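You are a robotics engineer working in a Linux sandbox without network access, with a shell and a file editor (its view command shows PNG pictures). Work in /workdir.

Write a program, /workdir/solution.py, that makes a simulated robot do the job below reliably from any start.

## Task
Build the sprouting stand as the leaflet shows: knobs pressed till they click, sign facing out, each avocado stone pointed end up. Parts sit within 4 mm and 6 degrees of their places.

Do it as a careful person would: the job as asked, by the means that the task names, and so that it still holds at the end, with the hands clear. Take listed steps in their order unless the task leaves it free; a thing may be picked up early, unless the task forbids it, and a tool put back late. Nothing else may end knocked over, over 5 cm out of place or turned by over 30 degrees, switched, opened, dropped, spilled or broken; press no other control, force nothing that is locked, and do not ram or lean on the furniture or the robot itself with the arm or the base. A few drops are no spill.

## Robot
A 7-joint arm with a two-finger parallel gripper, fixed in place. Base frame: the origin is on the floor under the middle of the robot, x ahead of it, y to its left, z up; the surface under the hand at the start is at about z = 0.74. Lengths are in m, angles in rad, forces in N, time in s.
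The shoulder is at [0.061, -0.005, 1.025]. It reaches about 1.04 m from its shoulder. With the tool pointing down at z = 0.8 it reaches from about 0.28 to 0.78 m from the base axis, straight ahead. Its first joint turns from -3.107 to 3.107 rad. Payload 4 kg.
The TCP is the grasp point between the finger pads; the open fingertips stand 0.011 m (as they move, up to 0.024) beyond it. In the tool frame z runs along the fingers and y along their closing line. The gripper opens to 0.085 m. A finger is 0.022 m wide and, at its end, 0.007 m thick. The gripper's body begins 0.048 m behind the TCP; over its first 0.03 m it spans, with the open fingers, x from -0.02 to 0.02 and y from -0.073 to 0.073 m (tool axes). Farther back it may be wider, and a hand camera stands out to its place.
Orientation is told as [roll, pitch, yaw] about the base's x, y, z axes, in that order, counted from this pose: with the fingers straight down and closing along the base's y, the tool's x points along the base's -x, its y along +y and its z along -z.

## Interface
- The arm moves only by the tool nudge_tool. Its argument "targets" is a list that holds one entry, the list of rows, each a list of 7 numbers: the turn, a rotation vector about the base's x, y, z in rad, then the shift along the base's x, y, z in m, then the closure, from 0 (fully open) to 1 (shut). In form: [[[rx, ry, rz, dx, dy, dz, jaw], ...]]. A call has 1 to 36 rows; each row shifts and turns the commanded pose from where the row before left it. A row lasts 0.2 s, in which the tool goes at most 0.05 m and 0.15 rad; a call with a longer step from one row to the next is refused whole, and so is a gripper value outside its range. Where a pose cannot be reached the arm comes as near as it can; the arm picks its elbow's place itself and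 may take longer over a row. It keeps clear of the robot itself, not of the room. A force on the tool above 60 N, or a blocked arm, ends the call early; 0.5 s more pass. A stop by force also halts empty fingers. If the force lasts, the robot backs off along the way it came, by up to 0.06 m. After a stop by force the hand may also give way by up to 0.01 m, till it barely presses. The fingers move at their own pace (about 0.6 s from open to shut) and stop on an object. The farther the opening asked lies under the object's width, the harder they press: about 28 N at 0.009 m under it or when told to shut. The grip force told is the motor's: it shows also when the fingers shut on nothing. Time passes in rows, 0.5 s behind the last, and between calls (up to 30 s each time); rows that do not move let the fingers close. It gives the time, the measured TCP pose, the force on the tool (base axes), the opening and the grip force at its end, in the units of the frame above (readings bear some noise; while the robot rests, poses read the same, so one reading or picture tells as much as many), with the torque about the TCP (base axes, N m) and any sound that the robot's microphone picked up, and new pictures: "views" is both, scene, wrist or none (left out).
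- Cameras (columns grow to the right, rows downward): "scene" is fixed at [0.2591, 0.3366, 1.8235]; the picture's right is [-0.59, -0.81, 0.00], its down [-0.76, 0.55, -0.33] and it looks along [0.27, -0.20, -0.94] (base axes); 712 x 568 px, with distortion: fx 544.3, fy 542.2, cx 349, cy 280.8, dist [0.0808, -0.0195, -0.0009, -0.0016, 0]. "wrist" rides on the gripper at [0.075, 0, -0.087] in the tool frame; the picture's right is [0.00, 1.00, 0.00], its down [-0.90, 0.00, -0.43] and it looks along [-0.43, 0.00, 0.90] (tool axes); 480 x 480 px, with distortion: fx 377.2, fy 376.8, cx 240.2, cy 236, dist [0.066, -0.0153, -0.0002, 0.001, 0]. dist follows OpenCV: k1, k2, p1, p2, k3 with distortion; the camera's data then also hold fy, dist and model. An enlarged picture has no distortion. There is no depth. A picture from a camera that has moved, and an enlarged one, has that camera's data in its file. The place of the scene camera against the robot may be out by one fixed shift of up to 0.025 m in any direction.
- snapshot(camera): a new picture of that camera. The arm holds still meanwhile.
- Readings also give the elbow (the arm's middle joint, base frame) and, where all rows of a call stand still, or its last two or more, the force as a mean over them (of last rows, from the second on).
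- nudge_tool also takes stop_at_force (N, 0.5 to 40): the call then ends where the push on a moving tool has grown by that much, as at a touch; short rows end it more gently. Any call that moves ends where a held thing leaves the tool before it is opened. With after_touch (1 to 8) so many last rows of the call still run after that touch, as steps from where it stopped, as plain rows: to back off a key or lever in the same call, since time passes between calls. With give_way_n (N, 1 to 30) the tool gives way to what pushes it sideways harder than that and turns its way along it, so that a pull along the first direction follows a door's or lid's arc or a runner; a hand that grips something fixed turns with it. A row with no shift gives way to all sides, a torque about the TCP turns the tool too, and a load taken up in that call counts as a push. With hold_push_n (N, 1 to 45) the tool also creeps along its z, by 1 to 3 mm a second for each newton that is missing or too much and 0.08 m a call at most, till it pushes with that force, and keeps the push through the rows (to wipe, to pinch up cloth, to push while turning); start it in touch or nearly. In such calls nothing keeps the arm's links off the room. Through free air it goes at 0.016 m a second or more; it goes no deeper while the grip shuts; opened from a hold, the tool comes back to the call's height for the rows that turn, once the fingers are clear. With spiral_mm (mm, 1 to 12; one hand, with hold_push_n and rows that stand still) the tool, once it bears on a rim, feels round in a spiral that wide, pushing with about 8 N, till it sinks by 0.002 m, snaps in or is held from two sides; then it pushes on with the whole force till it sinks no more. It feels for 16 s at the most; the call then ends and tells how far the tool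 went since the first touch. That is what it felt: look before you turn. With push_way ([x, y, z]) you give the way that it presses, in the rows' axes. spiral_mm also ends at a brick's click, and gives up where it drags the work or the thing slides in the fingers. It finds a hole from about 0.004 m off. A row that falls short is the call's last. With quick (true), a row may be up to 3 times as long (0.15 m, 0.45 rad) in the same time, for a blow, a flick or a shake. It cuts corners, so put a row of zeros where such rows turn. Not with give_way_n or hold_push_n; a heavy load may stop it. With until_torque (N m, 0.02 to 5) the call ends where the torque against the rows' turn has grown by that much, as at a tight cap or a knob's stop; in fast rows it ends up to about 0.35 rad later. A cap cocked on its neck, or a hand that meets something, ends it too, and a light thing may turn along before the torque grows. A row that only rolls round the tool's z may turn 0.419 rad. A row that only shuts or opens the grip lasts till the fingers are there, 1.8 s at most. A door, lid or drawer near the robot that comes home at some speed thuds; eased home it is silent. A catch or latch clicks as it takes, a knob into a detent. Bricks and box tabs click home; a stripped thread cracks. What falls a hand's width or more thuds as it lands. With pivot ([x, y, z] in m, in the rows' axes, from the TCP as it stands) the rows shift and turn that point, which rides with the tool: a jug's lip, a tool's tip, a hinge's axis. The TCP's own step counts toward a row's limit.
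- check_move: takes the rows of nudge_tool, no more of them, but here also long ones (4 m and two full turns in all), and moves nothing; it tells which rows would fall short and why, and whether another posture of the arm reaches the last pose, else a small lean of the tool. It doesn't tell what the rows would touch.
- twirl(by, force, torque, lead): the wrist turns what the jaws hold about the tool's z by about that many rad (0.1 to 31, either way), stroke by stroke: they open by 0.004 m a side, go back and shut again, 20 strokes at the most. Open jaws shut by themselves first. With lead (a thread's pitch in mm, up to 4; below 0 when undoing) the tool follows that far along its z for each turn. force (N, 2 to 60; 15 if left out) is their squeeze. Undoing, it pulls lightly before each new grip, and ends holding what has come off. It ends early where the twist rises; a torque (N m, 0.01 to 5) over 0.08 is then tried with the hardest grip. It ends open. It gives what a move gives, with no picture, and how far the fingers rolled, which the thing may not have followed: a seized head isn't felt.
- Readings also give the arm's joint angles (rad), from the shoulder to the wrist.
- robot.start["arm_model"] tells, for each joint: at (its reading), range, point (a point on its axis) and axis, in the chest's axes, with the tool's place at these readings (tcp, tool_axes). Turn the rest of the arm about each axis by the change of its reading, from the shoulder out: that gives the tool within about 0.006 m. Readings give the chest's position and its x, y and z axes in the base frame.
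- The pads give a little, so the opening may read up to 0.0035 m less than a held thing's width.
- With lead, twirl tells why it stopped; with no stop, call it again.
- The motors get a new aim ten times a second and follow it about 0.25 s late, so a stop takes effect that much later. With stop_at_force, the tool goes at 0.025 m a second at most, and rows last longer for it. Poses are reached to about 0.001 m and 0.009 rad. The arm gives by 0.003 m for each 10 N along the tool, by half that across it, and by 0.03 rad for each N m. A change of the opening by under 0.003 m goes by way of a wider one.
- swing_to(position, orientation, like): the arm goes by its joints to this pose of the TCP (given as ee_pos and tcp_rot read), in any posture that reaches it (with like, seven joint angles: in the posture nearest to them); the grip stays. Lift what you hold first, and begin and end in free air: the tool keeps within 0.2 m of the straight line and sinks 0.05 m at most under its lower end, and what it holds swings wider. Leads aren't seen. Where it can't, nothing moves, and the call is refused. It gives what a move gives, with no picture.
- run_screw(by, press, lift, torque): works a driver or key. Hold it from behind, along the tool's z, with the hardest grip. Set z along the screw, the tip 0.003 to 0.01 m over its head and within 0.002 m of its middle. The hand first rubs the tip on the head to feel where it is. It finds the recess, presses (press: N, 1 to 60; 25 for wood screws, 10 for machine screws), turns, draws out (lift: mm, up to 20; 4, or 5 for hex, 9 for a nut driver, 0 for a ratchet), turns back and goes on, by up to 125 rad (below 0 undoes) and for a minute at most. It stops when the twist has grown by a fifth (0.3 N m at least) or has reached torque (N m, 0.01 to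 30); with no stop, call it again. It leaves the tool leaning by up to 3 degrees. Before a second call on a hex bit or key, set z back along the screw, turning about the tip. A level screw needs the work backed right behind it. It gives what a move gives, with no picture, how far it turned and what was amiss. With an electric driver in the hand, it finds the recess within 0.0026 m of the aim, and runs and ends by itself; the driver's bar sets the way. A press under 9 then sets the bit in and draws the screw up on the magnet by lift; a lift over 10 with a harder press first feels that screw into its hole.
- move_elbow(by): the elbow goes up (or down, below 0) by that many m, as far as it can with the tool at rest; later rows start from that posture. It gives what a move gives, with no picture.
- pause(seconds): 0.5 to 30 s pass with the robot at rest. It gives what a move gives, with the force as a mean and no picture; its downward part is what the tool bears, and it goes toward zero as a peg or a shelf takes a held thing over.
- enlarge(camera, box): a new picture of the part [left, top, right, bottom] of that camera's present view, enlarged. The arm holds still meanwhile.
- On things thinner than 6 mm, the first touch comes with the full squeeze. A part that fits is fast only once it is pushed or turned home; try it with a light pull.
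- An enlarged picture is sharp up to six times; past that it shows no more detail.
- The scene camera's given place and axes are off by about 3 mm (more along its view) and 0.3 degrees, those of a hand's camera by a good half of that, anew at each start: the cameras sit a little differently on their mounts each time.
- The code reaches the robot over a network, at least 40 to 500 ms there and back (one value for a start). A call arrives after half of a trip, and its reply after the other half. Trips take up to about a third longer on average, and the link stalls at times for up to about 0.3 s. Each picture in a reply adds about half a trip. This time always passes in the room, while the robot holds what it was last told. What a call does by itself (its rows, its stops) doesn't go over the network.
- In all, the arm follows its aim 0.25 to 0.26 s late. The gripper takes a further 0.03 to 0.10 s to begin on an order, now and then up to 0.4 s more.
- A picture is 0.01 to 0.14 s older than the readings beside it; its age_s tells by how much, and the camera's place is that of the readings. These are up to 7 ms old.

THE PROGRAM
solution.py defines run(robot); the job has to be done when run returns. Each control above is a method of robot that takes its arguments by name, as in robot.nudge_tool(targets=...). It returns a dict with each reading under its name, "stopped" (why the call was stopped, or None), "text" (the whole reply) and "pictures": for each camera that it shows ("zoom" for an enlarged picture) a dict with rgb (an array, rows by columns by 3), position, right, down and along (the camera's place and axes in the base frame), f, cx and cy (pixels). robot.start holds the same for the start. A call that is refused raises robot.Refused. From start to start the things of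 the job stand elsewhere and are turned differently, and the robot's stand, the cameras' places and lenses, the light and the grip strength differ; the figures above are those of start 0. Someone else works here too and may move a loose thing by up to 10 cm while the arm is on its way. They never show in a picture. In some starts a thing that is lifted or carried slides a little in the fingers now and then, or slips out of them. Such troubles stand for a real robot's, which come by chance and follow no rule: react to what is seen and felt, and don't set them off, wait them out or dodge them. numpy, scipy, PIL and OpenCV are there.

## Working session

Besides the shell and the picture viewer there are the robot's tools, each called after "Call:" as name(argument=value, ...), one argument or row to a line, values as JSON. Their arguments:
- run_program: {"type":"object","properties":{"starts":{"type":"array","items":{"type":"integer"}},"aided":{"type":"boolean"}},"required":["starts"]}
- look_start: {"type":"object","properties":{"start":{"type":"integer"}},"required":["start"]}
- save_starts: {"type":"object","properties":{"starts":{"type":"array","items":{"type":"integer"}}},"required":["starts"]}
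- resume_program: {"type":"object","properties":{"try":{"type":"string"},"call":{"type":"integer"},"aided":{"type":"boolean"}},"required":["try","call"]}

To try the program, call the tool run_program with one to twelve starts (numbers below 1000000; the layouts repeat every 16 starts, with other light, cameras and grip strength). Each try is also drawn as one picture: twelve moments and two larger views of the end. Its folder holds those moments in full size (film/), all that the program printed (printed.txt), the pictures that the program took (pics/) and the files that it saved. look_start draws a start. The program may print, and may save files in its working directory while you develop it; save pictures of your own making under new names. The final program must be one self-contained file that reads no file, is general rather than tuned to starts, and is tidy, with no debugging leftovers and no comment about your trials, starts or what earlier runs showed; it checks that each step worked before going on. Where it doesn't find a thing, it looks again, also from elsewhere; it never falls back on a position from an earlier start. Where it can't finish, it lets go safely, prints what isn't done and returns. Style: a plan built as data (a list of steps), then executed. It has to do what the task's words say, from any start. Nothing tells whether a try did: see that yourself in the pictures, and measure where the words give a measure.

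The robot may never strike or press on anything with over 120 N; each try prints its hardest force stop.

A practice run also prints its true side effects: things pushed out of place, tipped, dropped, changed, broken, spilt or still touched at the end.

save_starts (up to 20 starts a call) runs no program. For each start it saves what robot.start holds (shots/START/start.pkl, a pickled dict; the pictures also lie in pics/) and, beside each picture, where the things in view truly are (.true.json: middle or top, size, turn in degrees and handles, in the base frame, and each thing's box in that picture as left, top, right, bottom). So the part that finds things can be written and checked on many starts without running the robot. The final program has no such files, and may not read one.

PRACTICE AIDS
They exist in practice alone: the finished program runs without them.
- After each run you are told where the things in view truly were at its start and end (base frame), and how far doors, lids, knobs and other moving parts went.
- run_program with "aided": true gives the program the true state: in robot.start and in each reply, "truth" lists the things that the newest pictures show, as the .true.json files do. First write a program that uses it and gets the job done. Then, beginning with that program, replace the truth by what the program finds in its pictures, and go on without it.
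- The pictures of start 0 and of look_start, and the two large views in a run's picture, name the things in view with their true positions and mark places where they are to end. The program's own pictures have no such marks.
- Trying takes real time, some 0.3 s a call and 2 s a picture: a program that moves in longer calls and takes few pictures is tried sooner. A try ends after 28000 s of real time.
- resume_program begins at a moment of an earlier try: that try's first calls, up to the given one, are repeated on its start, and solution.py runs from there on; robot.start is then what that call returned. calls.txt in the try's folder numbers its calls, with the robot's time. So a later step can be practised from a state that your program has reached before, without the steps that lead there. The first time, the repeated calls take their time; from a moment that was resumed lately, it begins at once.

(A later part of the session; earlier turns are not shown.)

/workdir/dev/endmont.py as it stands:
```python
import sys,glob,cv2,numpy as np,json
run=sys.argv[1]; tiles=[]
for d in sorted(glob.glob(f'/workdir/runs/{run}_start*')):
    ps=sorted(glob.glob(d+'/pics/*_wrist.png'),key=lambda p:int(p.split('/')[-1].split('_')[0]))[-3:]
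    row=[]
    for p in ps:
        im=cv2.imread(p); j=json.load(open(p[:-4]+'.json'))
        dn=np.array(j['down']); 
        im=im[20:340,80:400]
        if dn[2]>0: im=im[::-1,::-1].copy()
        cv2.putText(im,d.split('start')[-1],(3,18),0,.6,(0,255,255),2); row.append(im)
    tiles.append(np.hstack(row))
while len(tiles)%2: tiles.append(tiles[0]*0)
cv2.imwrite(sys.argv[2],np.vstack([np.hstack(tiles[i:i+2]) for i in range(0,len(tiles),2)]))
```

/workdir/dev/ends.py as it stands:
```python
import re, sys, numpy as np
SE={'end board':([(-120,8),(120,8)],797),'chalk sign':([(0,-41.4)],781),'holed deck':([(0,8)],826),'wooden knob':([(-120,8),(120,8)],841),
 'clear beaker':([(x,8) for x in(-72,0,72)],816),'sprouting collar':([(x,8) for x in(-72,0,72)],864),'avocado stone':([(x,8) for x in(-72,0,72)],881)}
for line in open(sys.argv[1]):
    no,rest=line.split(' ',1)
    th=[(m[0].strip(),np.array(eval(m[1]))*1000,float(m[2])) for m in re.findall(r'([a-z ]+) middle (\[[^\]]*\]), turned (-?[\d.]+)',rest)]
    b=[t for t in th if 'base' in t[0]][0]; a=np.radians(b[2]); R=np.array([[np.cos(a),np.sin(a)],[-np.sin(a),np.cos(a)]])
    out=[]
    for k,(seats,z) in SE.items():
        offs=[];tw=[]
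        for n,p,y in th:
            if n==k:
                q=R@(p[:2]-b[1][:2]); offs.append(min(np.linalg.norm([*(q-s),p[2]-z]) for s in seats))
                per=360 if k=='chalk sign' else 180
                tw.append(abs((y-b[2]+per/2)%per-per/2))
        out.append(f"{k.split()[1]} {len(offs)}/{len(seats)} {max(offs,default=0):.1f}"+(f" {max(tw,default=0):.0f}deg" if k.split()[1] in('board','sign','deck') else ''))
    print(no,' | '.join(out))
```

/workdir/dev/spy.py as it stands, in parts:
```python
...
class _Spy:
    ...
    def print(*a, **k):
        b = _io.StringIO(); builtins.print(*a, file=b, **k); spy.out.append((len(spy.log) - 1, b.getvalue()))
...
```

```bash
cd /workdir; cat > dev/ends046.txt <<'E'
535 slotted oak base middle [0.522, 0.295, 0.755], turned -91.0 degrees; end board middle [0.533, 0.414, 0.797], turned 89.0 degrees; end board middle [0.528, 0.174, 0.797], turned 89.0 degrees; chalk sign middle [0.481, 0.296, 0.781], turned -92.0 degrees; holed deck middle [0.531, 0.295, 0.826], turned 89.0 degrees; clear beaker middle [0.532, 0.366, 0.816], turned -94.0 degrees; sprouting collar middle [0.532, 0.294, 0.864], turned 75.0 degrees; avocado stone middle [0.532, 0.294, 0.881], turned -14.0 degrees; clear beaker middle [0.531, 0.294, 0.816], turned 51.0 degrees; sprouting collar middle [0.532, 0.366, 0.864], turned 154.0 degrees; avocado stone middle [0.532, 0.366, 0.881], turned -60.0 degrees; clear beaker middle [0.529, 0.222, 0.816], turned 94.0 degrees; sprouting collar middle [0.529, 0.223, 0.864], turned 93.0 degrees; avocado stone middle [0.529, 0.223, 0.881], turned 2.0 degrees; wooden knob middle [0.533, 0.414, 0.841], turned 97.0 degrees; wooden knob middle [0.528, 0.174, 0.841], turned 145.0 degrees
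536 slotted oak base middle [0.56, 0.287, 0.755], turned -91.0 degrees; end board middle [0.569, 0.408, 0.797], turned 89.0 degrees; end board middle [0.566, 0.167, 0.797], turned 89.0 degrees; chalk sign middle [0.519, 0.289, 0.781], turned -91.0 degrees; holed deck middle [0.568, 0.287, 0.826], turned 89.0 degrees; clear beaker middle [0.567, 0.214, 0.816], turned -29.0 degrees; sprouting collar middle [0.567, 0.215, 0.864], turned -118.0 degrees; avocado stone middle [0.567, 0.288, 0.881], turned -50.0 degrees; clear beaker middle [0.567, 0.287, 0.816], turned -141.0 degrees; sprouting collar middle [0.567, 0.288, 0.864], turned 87.0 degrees; avocado stone middle [0.568, 0.36, 0.881], turned 56.0 degrees; clear beaker middle [0.568, 0.359, 0.816], turned 134.0 degrees; sprouting collar middle [0.568, 0.36, 0.864], turned 136.0 degrees; avocado stone middle [0.567, 0.215, 0.881], turned 26.0 degrees; wooden knob middle [0.569, 0.408, 0.841], turned -11.0 degrees; wooden knob middle [0.566, 0.167, 0.841], turned 152.0 degrees
537 slotted oak base middle [0.435, 0.129, 0.755], turned -8.0 degrees; end board middle [0.317, 0.154, 0.797], turned 172.0 degrees; end board middle [0.554, 0.119, 0.797], turned -8.0 degrees; chalk sign middle [0.429, 0.089, 0.781], turned -8.0 degrees; holed deck middle [0.436, 0.136, 0.826], turned -8.0 degrees; clear beaker middle [0.506, 0.126, 0.816], turned -40.0 degrees; sprouting collar middle [0.435, 0.136, 0.864], turned 65.0 degrees; avocado stone middle [0.435, 0.136, 0.881], turned 82.0 degrees; clear beaker middle [0.435, 0.136, 0.816], turned 109.0 degrees; sprouting collar middle [0.365, 0.147, 0.864], turned -48.0 degrees; avocado stone middle [0.365, 0.147, 0.881], turned -40.0 degrees; clear beaker middle [0.364, 0.147, 0.816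], turned -116.0 degrees; sprouting collar middle [0.506, 0.127, 0.864], turned 31.0 degrees; avocado stone middle [0.506, 0.127, 0.881], turned -45.0 degrees; wooden knob middle [0.317, 0.154, 0.841], turned 28.0 degrees; wooden knob middle [0.554, 0.119, 0.841], turned 51.0 degrees
538 slotted oak base middle [0.541, 0.239, 0.755], turned -90.0 degrees; end board middle [0.549, 0.359, 0.797], turned 90.0 degrees; end board middle [0.55, 0.12, 0.797], turned 90.0 degrees; chalk sign middle [0.5, 0.239, 0.781], turned -89.0 degrees; holed deck middle [0.551, 0.239, 0.826], turned -90.0 degrees; clear beaker middle [0.551, 0.168, 0.816], turned -50.0 degrees; sprouting collar middle [0.551, 0.169, 0.864], turned -22.0 degrees; avocado stone middle [0.55, 0.24, 0.881], turned -36.0 degrees; clear beaker middle [0.55, 0.311, 0.816], turned 58.0 degrees; sprouting collar middle [0.55, 0.312, 0.864], turned -12.0 degrees; avocado stone middle [0.55, 0.312, 0.881], turned 16.0 degrees; clear beaker middle [0.55, 0.239, 0.816], turned 60.0 degrees; sprouting collar middle [0.55, 0.24, 0.864], turned -77.0 degrees; avocado stone middle [0.551, 0.168, 0.881], turned -127.0 degrees; wooden knob middle [0.549, 0.359, 0.841], turned 132.0 degrees; wooden knob middle [0.55, 0.12, 0.841], turned 9.0 degrees
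539 slotted oak base middle [0.429, 0.197, 0.755], turned -16.0 degrees; end board middle [0.315, 0.237, 0.797], turned -16.0 degrees; end board middle [0.546, 0.172, 0.797], turned -16.0 degrees; chalk sign middle [0.417, 0.158, 0.781], turned -16.0 degrees; holed deck middle [0.43, 0.204, 0.826], turned 164.0 degrees; clear beaker middle [0.5, 0.184, 0.816], turned 58.0 degrees; sprouting collar middle [0.5, 0.183, 0.864], turned -39.0 degrees; avocado stone middle [0.431, 0.204, 0.881], turned 162.0 degrees; clear beaker middle [0.43, 0.204, 0.816], turned 9.0 degrees; sprouting collar middle [0.431, 0.204, 0.864], turned 166.0 degrees; avocado stone middle [0.361, 0.224, 0.881], turned -168.0 degrees; clear beaker middle [0.361, 0.224, 0.816], turned -139.0 degrees; sprouting collar middle [0.361, 0.224, 0.864], turned 3.0 degrees; avocado stone middle [0.499, 0.183, 0.881], turned -4.0 degrees; wooden knob middle [0.546, 0.172, 0.841], turned -130.0 degrees; wooden knob middle [0.315, 0.237, 0.841], turned -55.0 degrees
540 slotted oak base middle [0.417, 0.181, 0.755], turned 14.0 degrees; end board middle [0.298, 0.16, 0.797], turned -166.0 degrees; end board middle [0.531, 0.218, 0.797], turned -166.0 degrees; chalk sign middle [0.427, 0.141, 0.781], turned 14.0 degrees; holed deck middle [0.414, 0.189, 0.826], turned -166.0 degrees; clear beaker middle [0.415, 0.19, 0.816], turned 155.0 degrees; sprouting collar middle [0.416, 0.19, 0.864], turned 44.0 degrees; avocado stone middle [0.344, 0.171, 0.881], turned -104.0 degrees; clear beaker middle [0.484, 0.207, 0.816], turned -179.0 degrees; sprouting collar middle [0.344, 0.171, 0.864], turned -16.0 degrees; avocado stone middle [0.416, 0.19, 0.881], turned -89.0 degrees; clear beaker middle [0.344, 0.172, 0.816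], turned 135.0 degrees; sprouting collar middle [0.483, 0.206, 0.864], turned 80.0 degrees; avocado stone middle [0.483, 0.206, 0.881], turned 59.0 degrees; wooden knob middle [0.531, 0.218, 0.841], turned 114.0 degrees; wooden knob middle [0.298, 0.16, 0.841], turned -65.0 degrees
541 slotted oak base middle [0.48, 0.119, 0.755], turned -33.0 degrees; end board middle [0.384, 0.191, 0.797], turned 147.0 degrees; end board middle [0.585, 0.06, 0.797], turned -33.0 degrees; chalk sign middle [0.458, 0.084, 0.781], turned -33.0 degrees; holed deck middle [0.484, 0.125, 0.826], turned 147.0 degrees; clear beaker middle [0.544, 0.087, 0.816], turned 27.0 degrees; sprouting collar middle [0.423, 0.165, 0.864], turned -41.0 degrees; avocado stone middle [0.423, 0.165, 0.881], turned -118.0 degrees; clear beaker middle [0.484, 0.125, 0.816], turned 155.0 degrees; sprouting collar middle [0.485, 0.125, 0.864], turned 33.0 degrees; avocado stone middle [0.544, 0.087, 0.881], turned -163.0 degrees; clear beaker middle [0.423, 0.165, 0.816], turned -33.0 degrees; sprouting collar middle [0.544, 0.087, 0.864], turned 3.0 degrees; avocado stone middle [0.485, 0.125, 0.881], turned -106.0 degrees; wooden knob middle [0.585, 0.06, 0.841], turned -15.0 degrees; wooden knob middle [0.384, 0.191, 0.841], turned -57.0 degrees
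542 slotted oak base middle [0.55, 0.225, 0.755], turned -90.0 degrees; end board middle [0.558, 0.345, 0.797], turned 90.0 degrees; end board middle [0.558, 0.105, 0.797], turned 90.0 degrees; chalk sign middle [0.509, 0.226, 0.781], turned -90.0 degrees; holed deck middle [0.558, 0.225, 0.826], turned 90.0 degrees; clear beaker middle [0.559, 0.153, 0.816], turned -164.0 degrees; sprouting collar middle [0.56, 0.153, 0.864], turned -4.0 degrees; avocado stone middle [0.558, 0.225, 0.881], turned 148.0 degrees; clear beaker middle [0.559, 0.224, 0.816], turned 1.0 degrees; sprouting collar middle [0.558, 0.225, 0.864], turned 137.0 degrees; avocado stone middle [0.558, 0.296, 0.881], turned 34.0 degrees; clear beaker middle [0.559, 0.296, 0.816], turned 128.0 degrees; sprouting collar middle [0.558, 0.296, 0.864], turned -135.0 degrees; avocado stone middle [0.56, 0.153, 0.881], turned 58.0 degrees; wooden knob middle [0.558, 0.345, 0.841], turned 54.0 degrees; wooden knob middle [0.558, 0.105, 0.841], turned -138.0 degrees
543 slotted oak base middle [0.572, 0.227, 0.755], turned -89.0 degrees; end board middle [0.582, 0.107, 0.797], turned 91.0 degrees; chalk sign middle [0.531, 0.226, 0.781], turned -89.0 degrees; holed deck middle [0.58, 0.227, 0.826], turned 91.0 degrees; clear beaker middle [0.581, 0.155, 0.816], turned 45.0 degrees; sprouting collar middle [0.579, 0.299, 0.864], turned -40.0 degrees; avocado stone middle [0.579, 0.227, 0.881], turned -175.0 degrees; clear beaker middle [0.578, 0.227, 0.816], turned -139.0 degrees; sprouting collar middle [0.581, 0.155, 0.864], turned -98.0 degrees; avocado stone middle [0.579, 0.299, 0.881], turned -35.0 degrees; clear beaker middle [0.579, 0.299, 0.816], turned 75.0 degrees; sprouting collar middle [0.579, 0.227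, 0.864], turned 133.0 degrees; avocado stone middle [0.581, 0.155, 0.881], turned 79.0 degrees; wooden knob middle [0.582, 0.107, 0.841], turned -76.0 degrees; wooden knob middle [0.577, 0.347, 0.841], turned -123.0 degrees
544 slotted oak base middle [0.396, 0.079, 0.755], turned -1.0 degrees; end board middle [0.276, 0.09, 0.797], turned 179.0 degrees; chalk sign middle [0.395, 0.038, 0.781], turned -1.0 degrees; holed deck middle [0.396, 0.087, 0.826], turned -1.0 degrees; clear beaker middle [0.468, 0.086, 0.816], turned 35.0 degrees; sprouting collar middle [0.325, 0.089, 0.864], turned -16.0 degrees; avocado stone middle [0.397, 0.088, 0.881], turned -124.0 degrees; clear beaker middle [0.396, 0.087, 0.816], turned 25.0 degrees; sprouting collar middle [0.397, 0.088, 0.864], turned -64.0 degrees; avocado stone middle [0.325, 0.089, 0.881], turned -138.0 degrees; clear beaker middle [0.325, 0.089, 0.816], turned -138.0 degrees; sprouting collar middle [0.468, 0.085, 0.864], turned 0.0 degrees; avocado stone middle [0.468, 0.085, 0.881], turned -113.0 degrees; wooden knob middle [0.516, 0.085, 0.841], turned 87.0 degrees; wooden knob middle [0.276, 0.09, 0.841], turned 16.0 degrees
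545 slotted oak base middle [0.467, 0.156, 0.755], turned -167.0 degrees; end board middle [0.585, 0.175, 0.797], turned 13.0 degrees; chalk sign middle [0.458, 0.195, 0.781], turned -167.0 degrees; holed deck middle [0.468, 0.148, 0.826], turned 13.0 degrees; clear beaker middle [0.398, 0.131, 0.816], turned -145.0 degrees; sprouting collar middle [0.469, 0.149, 0.864], turned 45.0 degrees; avocado stone middle [0.469, 0.148, 0.881], turned 156.0 degrees; clear beaker middle [0.468, 0.148, 0.816], turned 47.0 degrees; sprouting collar middle [0.539, 0.163, 0.864], turned -94.0 degrees; avocado stone middle [0.539, 0.164, 0.881], turned -58.0 degrees; clear beaker middle [0.538, 0.164, 0.816], turned 117.0 degrees; sprouting collar middle [0.399, 0.13, 0.864], turned -64.0 degrees; avocado stone middle [0.399, 0.13, 0.881], turned -131.0 degrees; wooden knob middle [0.585, 0.175, 0.841], turned 144.0 degrees; wooden knob middle [0.352, 0.12, 0.841], turned 19.0 degrees
546 slotted oak base middle [0.553, 0.292, 0.755], turned -92.0 degrees; end board middle [0.566, 0.411, 0.797], turned -92.0 degrees; end board middle [0.557, 0.171, 0.797], turned -92.0 degrees; chalk sign middle [0.512, 0.292, 0.781], turned -91.0 degrees; holed deck middle [0.563, 0.291, 0.826], turned -92.0 degrees; clear beaker middle [0.566, 0.363, 0.816], turned -40.0 degrees; sprouting collar middle [0.561, 0.219, 0.864], turned 113.0 degrees; avocado stone middle [0.563, 0.292, 0.881], turned 153.0 degrees; clear beaker middle [0.561, 0.219, 0.816], turned -28.0 degrees; sprouting collar middle [0.563, 0.292, 0.864], turned -180.0 degrees; avocado stone middle [0.566, 0.363, 0.881], turned 43.0 degrees; clear beaker middle [0.563, 0.292, 0.816], turned -52.0 degrees; sprouting collar middle [0.566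, 0.363, 0.864], turned -122.0 degrees; avocado stone middle [0.561, 0.219, 0.881], turned 26.0 degrees; wooden knob middle [0.566, 0.412, 0.841], turned -3.0 degrees; wooden knob middle [0.557, 0.171, 0.841], turned -56.0 degrees
E
python dev/ends.py dev/ends046.txt; rm -f dev/end046.png; python dev/endmont.py 046 dev/end046.png; grep -n "did not get there" -B28 -A6 src/i_pilot.py; sed -n 70,112p runs/046_start541/calls.txt | tr '\n' ';'
```

```text
535 board 2/2 1.2 0deg | sign 1/1 0.5 1deg | deck 1/1 1.0 0deg | knob 2/2 1.2 | beaker 3/3 1.3 | collar 3/3 2.2 | stone 3/3 2.2
536 board 2/2 1.6 0deg | sign 1/1 1.3 0deg | deck 1/1 0.1 0deg | knob 2/2 1.6 | beaker 3/3 1.3 | collar 3/3 1.7 | stone 3/3 1.7
537 board 2/2 1.5 0deg | sign 1/1 1.0 0deg | deck 1/1 0.9 0deg | knob 2/2 1.5 | beaker 3/3 1.7 | collar 3/3 1.4 | stone 3/3 1.4
538 board 2/2 1.4 0deg | sign 1/1 0.4 1deg | deck 1/1 2.0 0deg | knob 2/2 1.4 | beaker 3/3 2.2 | collar 3/3 2.8 | stone 3/3 2.2
539 board 2/2 1.1 0deg | sign 1/1 1.0 0deg | deck 1/1 1.4 0deg | knob 2/2 1.1 | beaker 3/3 1.4 | collar 3/3 1.9 | stone 3/3 2.3
540 board 2/2 0.7 0deg | sign 1/1 0.2 0deg | deck 1/1 1.1 0deg | knob 2/2 0.7 | beaker 3/3 1.4 | collar 3/3 1.9 | stone 3/3 1.9
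541 board 2/2 0.4 0deg | sign 1/1 0.6 0deg | deck 1/1 0.8 0deg | knob 2/2 0.4 | beaker 3/3 1.0 | collar 3/3 1.0 | stone 3/3 1.0
542 board 2/2 0.0 0deg | sign 1/1 1.1 0deg | deck 1/1 0.0 0deg | knob 2/2 0.0 | beaker 3/3 1.4 | collar 3/3 2.0 | stone 3/3 2.0
543 board 1/2 0.2 0deg | sign 1/1 0.5 0deg | deck 1/1 0.1 0deg | knob 2/2 0.9 | beaker 3/3 2.0 | collar 3/3 1.0 | stone 3/3 1.0
544 board 1/2 0.9 0deg | sign 1/1 0.5 0deg | deck 1/1 0.1 0deg | knob 2/2 0.9 | beaker 3/3 1.1 | collar 3/3 1.3 | stone 3/3 1.3
545 board 1/2 0.8 0deg | sign 1/1 1.4 0deg | deck 1/1 0.8 0deg | knob 2/2 1.2 | beaker 3/3 1.2 | collar 3/3 2.0 | stone 3/3 2.0
546 board 2/2 1.0 0deg | sign 1/1 1.5 1deg | deck 1/1 2.1 0deg | knob 2/2 0.9 | beaker 3/3 2.6 | collar 3/3 2.6 | stone 3/3 2.6
2-
3-# ---------------------------------------------------------------- getting about
4-
5-HAND_MARGIN, LOAD_MARGIN = 0.035, 0.02
6-DETOURS = [(0, 0), *product((-0.06, -0.1, -0.15, -0.2), (0, 0.025, -0.025))]
7-
8-
9-class Pilot:
10-    """Takes the hand and its load, a part whose place is in the tool's frame, over all that is on the table."""
11-
12-    def __init__(self, arm, world):
13-        self.arm, self.world = arm, world
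14-        self.load = None
15-
16-    def body(self):
17-        points = [hand_points(round(self.arm.opening, 3))[::3], HAND_CORNERS]
18-        if self.load:
19-            points += [self.load.hull, apply(self.load.place, self.load.shape.skin)]
20-        return np.vstack(points)
21-
22-    def skyline(self):
23-        return self.world.skyline(LOAD_MARGIN if self.load else HAND_MARGIN)
24-
25-    def travel(self, goal):
26-        for _ in range(3):
27-            self.head_for(goal)
28-            if np.abs(apply(self.arm.tool, HAND_CORNERS) - apply(goal, HAND_CORNERS)).max() < 0.025:
29-                return
30:        raise Trouble("the arm did not get there")
31-
32-    def head_for(self, goal):
33-        """Goes toward the goal as far as the arm follows."""
34-        arm, path, step = self.arm, self.course(goal), 0.035 if self.load else 0.048
35-        if path[0][2, 3] > arm.aim[2, 3] + 0.005:
36-            arm.glide(path[0], step=step)
70 191.0 s move_elbow;71 195.2 s nudge_tool;72 196.6 s move_elbow;73 197.2 s snapshot;74 199.6 s nudge_tool;75 201.2 s nudge_tool;76 202.8 s nudge_tool;77 204.4 s nudge_tool;78 206.0 s nudge_tool;79 209.1 s nudge_tool;80 210.6 s nudge_tool;81 212.8 s nudge_tool;82 213.3 s snapshot;83 215.2 s nudge_tool;84 216.6 s move_elbow;85 218.3 s nudge_tool;86 219.7 s move_elbow;87 220.9 s nudge_tool;88 222.3 s move_elbow;89 223.5 s nudge_tool;90 224.8 s move_elbow;91 226.1 s nudge_tool;92 227.3 s move_elbow;93 228.6 s nudge_tool;94 229.8 s move_elbow;95 231.0 s nudge_tool;96 232.3 s move_elbow;97 233.7 s nudge_tool;98 235.3 s nudge_tool;99 239.8 s nudge_tool;100 242.4 s move_elbow;101 262.0 s swing_to;102 264.4 s nudge_tool;103 264.9 s snapshot;104 267.7 s nudge_tool;105 268.1 s snapshot;106 271.0 s nudge_tool;107 271.5 s snapshot;108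 274.1 s nudge_tool;109 274.7 s snapshot;110 277.5 s nudge_tool;111 278.0 s snapshot;112 281.6 s nudge_tool;
```

View /workdir/dev/end046.png

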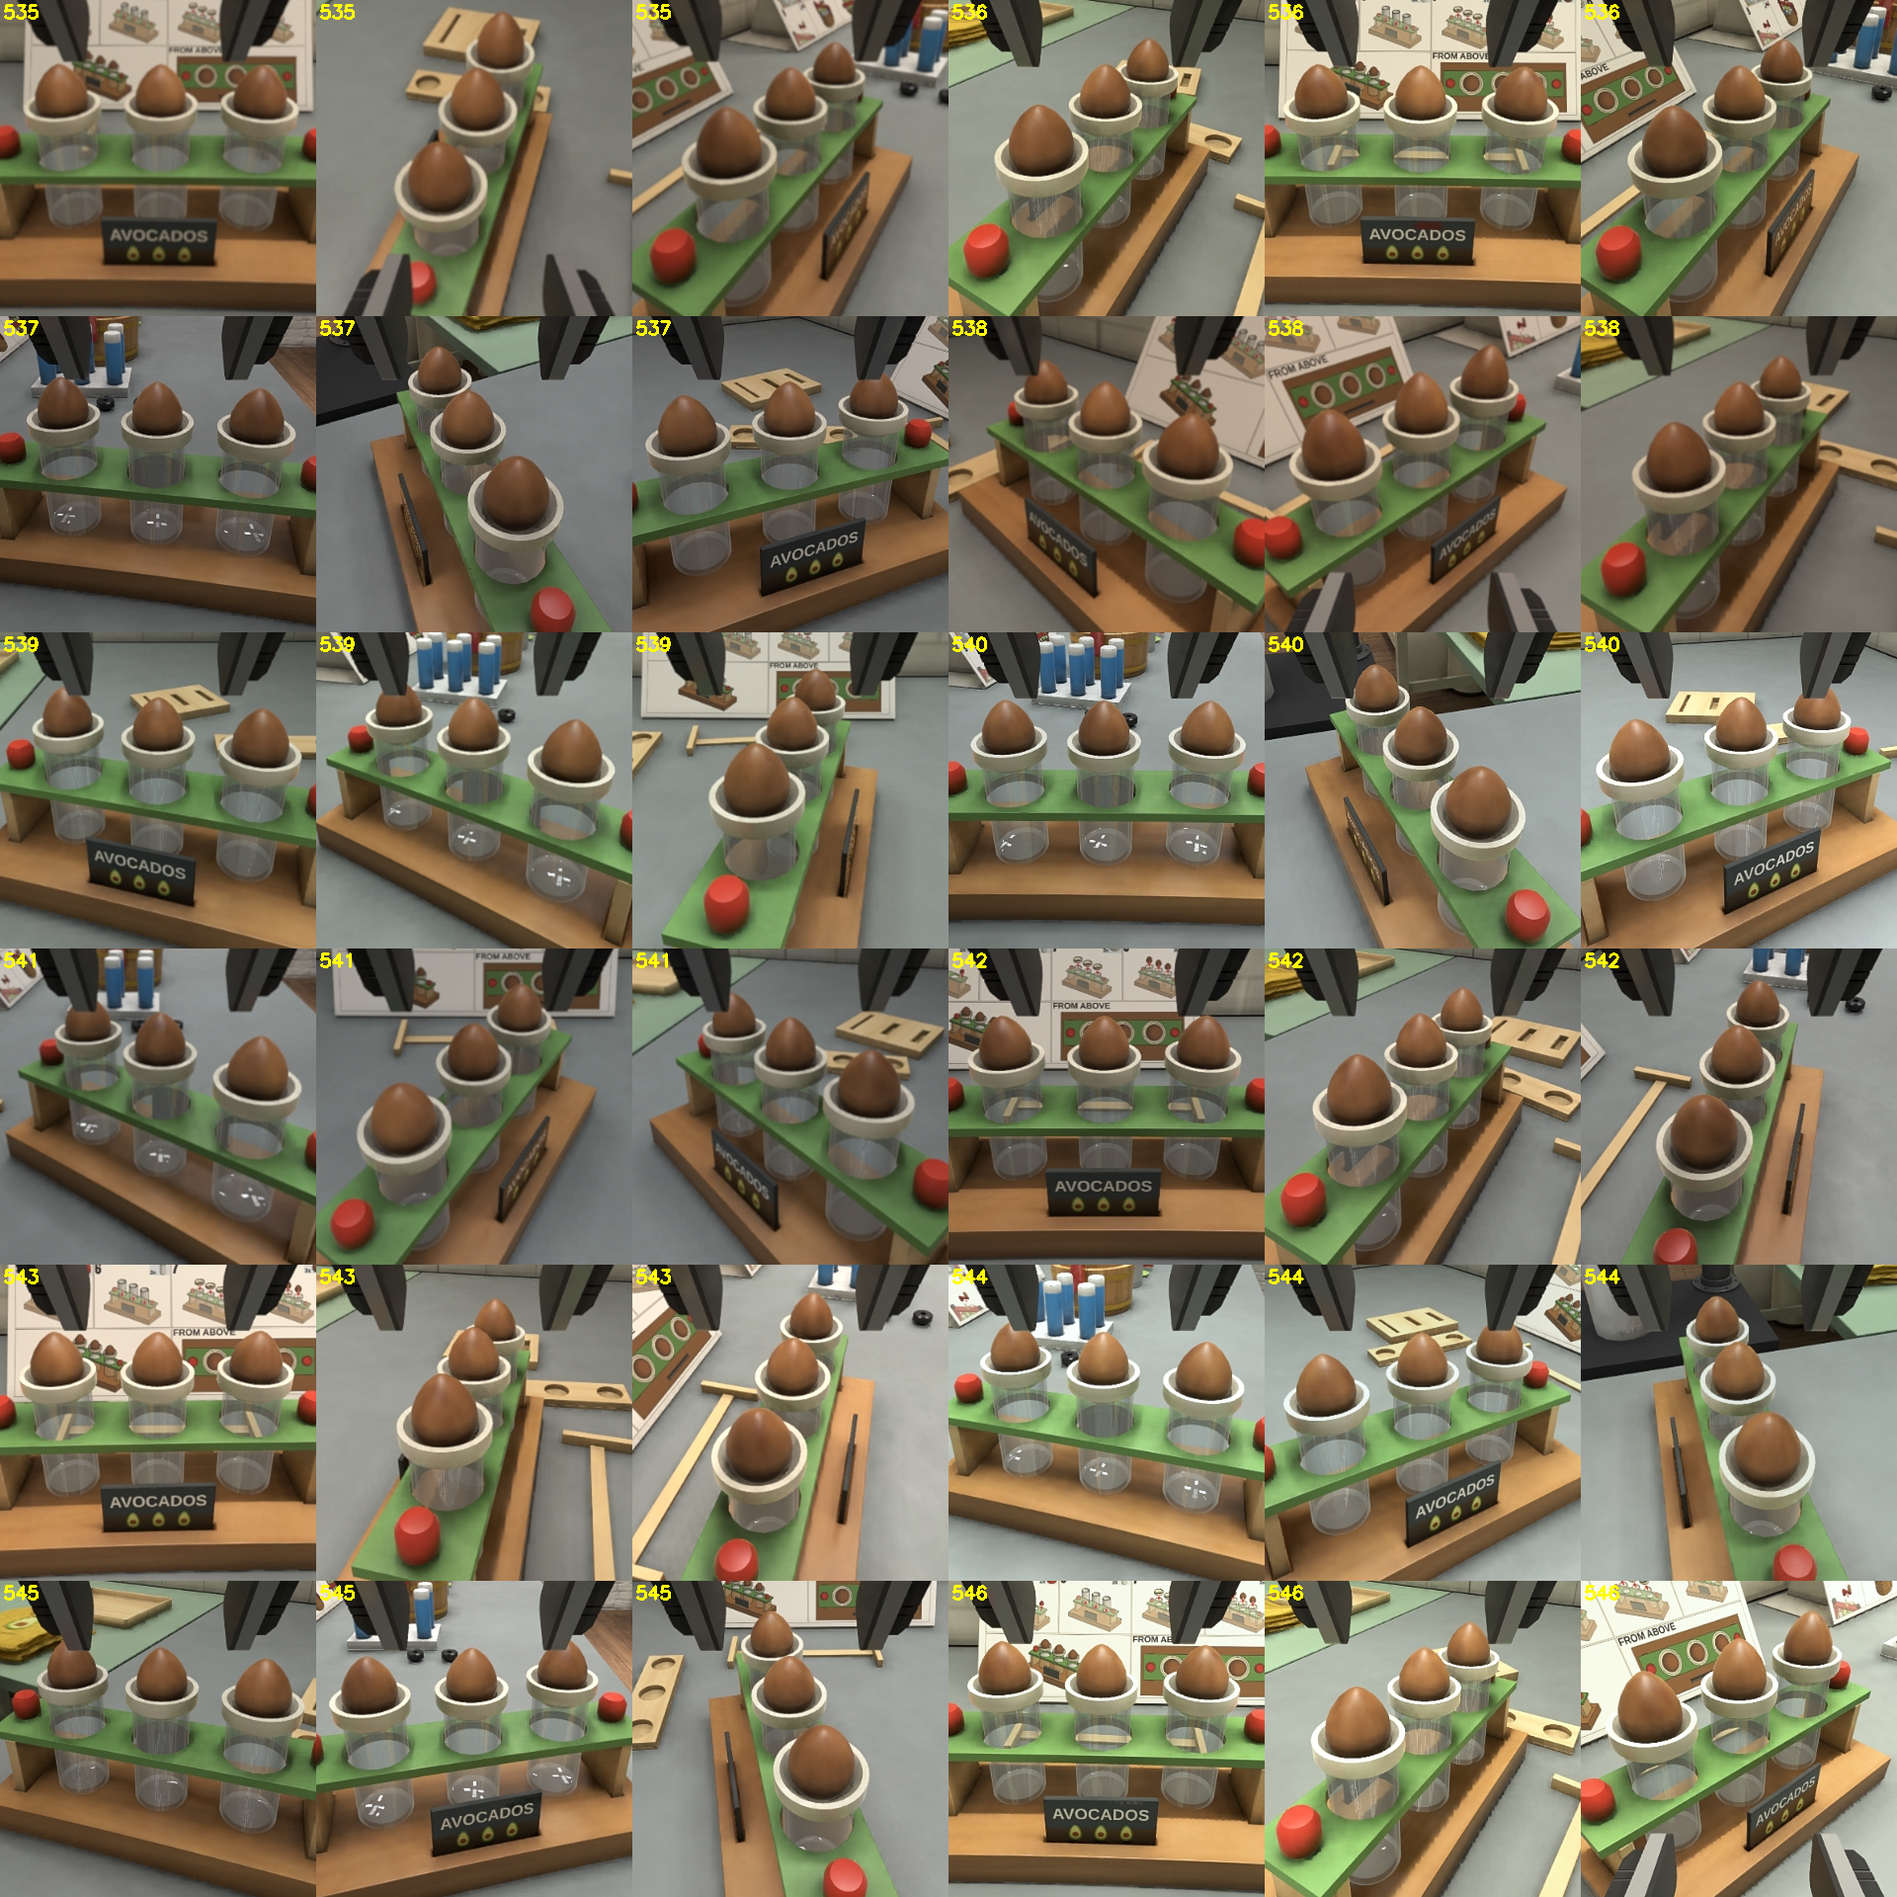

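```bash
cd /workdir; cmp solution.py dev/solution_046.py && echo same; head -32 solution.py; grep -n -E "open\(|pickle|truth|imwrite|imread|TODO|debug|print\(" solution.py; grep -n -E "#" solution.py | grep -v -- "# -----" | cut -c1-170; python -m pyflakes solution.py 2>&1 | head; cd dev; export OMP_NUM_THREADS=1; timeout 300 python - <<'E'
import glob,pickle,collections
c=collections.Counter(); hs=collections.Counter()
for d in sorted(glob.glob('/workdir/runs/0[234]*/log.pkl')):
    if d.split('/')[-2][:3]<'025': continue
    L=pickle.load(open(d,'rb'))
    if not any(x[0]=='look_over_stand' for x in L['notes']): continue
    h=[str(e['heard']) for e in L['log'] if e.get('heard')]; hs.update(h)
    c[sum('click' in x or 'snap' in x for x in h)]+=1
print(c,hs.most_common(6))
E
```

```text
same
"""Builds the sprouting stand of the leaflet: end boards, sign, deck, knobs, beakers, collars, stones.

Poses are 4 x 4 matrices in the robot's base frame, lengths in m. A part's own frame has its origin in
the middle of its underside and z pointing up as the part sits in the finished stand.
"""
from dataclasses import dataclass, replace
from functools import cached_property, lru_cache, reduce
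from itertools import product

import cv2
import numpy as np
from scipy import ndimage
from scipy.linalg import block_diag
from scipy.spatial import KDTree
from scipy.spatial.transform import Rotation

MM = 0.001
DEG = np.pi / 180
UP = np.array([0.0, 0.0, 1.0])
FINGERS_DOWN = np.diag([-1.0, 1.0, -1.0])


class Trouble(Exception):
    """A step did not go as it should."""


class Dropped(Trouble):
    """The held part has left the fingers."""


# ---------------------------------------------------------------- poses

1812:                print(f"{step.name if step else 'last look'}: {trouble}")
2021:        print(f"Giving up: {trouble}")
2025:        print(f"Could not clear the hand: {trouble}")
2027:    print("Not done: " + ", ".join(undone) if undone else "The stand is built.")
131:        self.holding = None  # the opening at which the fingers took hold of something
436:FAINT = 0.006  # the contrast of an edge that only just shows
437:FINE = 256  # steps per grey level in which pictures are kept
439:COLOURS = {  # boxes of least and greatest log(red / green), log(green / blue) and log brightness, against the table's
722:            shares = 1 / KDTree(pixels).query_ball_point(pixels, 2, return_length=True)  # edges in line count once
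748:LANDINGS = np.array([0, 14, 30, 90, 122]) * MM  # the tops of table, fixtures, base, deck and seated beakers
752:ASKEW = {  # with a corner on a slot's rim, or on the side edge
1042:        margin = {"stone": 0.2, "sign": -0.4}.get(part.kind, 2) * MM  # these may have to be held right on what they lie on
1126:RESCUE_GRIPS = {  # good enough to take a fallen part to a free place
1387:ROUNDS = [  # rings of (the TCP's distance from the shoulder's axis, twist of the hand, bearings)
1673:        if any(load.kind == "deck" for load in held):  # it hides all that shows how far the base has slid lengthwise
1857:            self.eyes.find_anew(part, plain=part.kind != "stone")  # which may have toppled
1866:        self.planner.failed_grasps.append(grasp)  # till the lift has proved it
1930:                if step.kind == "beaker":  # its hole is too wide to centre it
2020:    except Exception as trouble:  # whatever the cause, the hand must still let go safely
python3.13: No module named pyflakes
Counter({2: 78}) [('snap', 156), ('thud', 1)]
```

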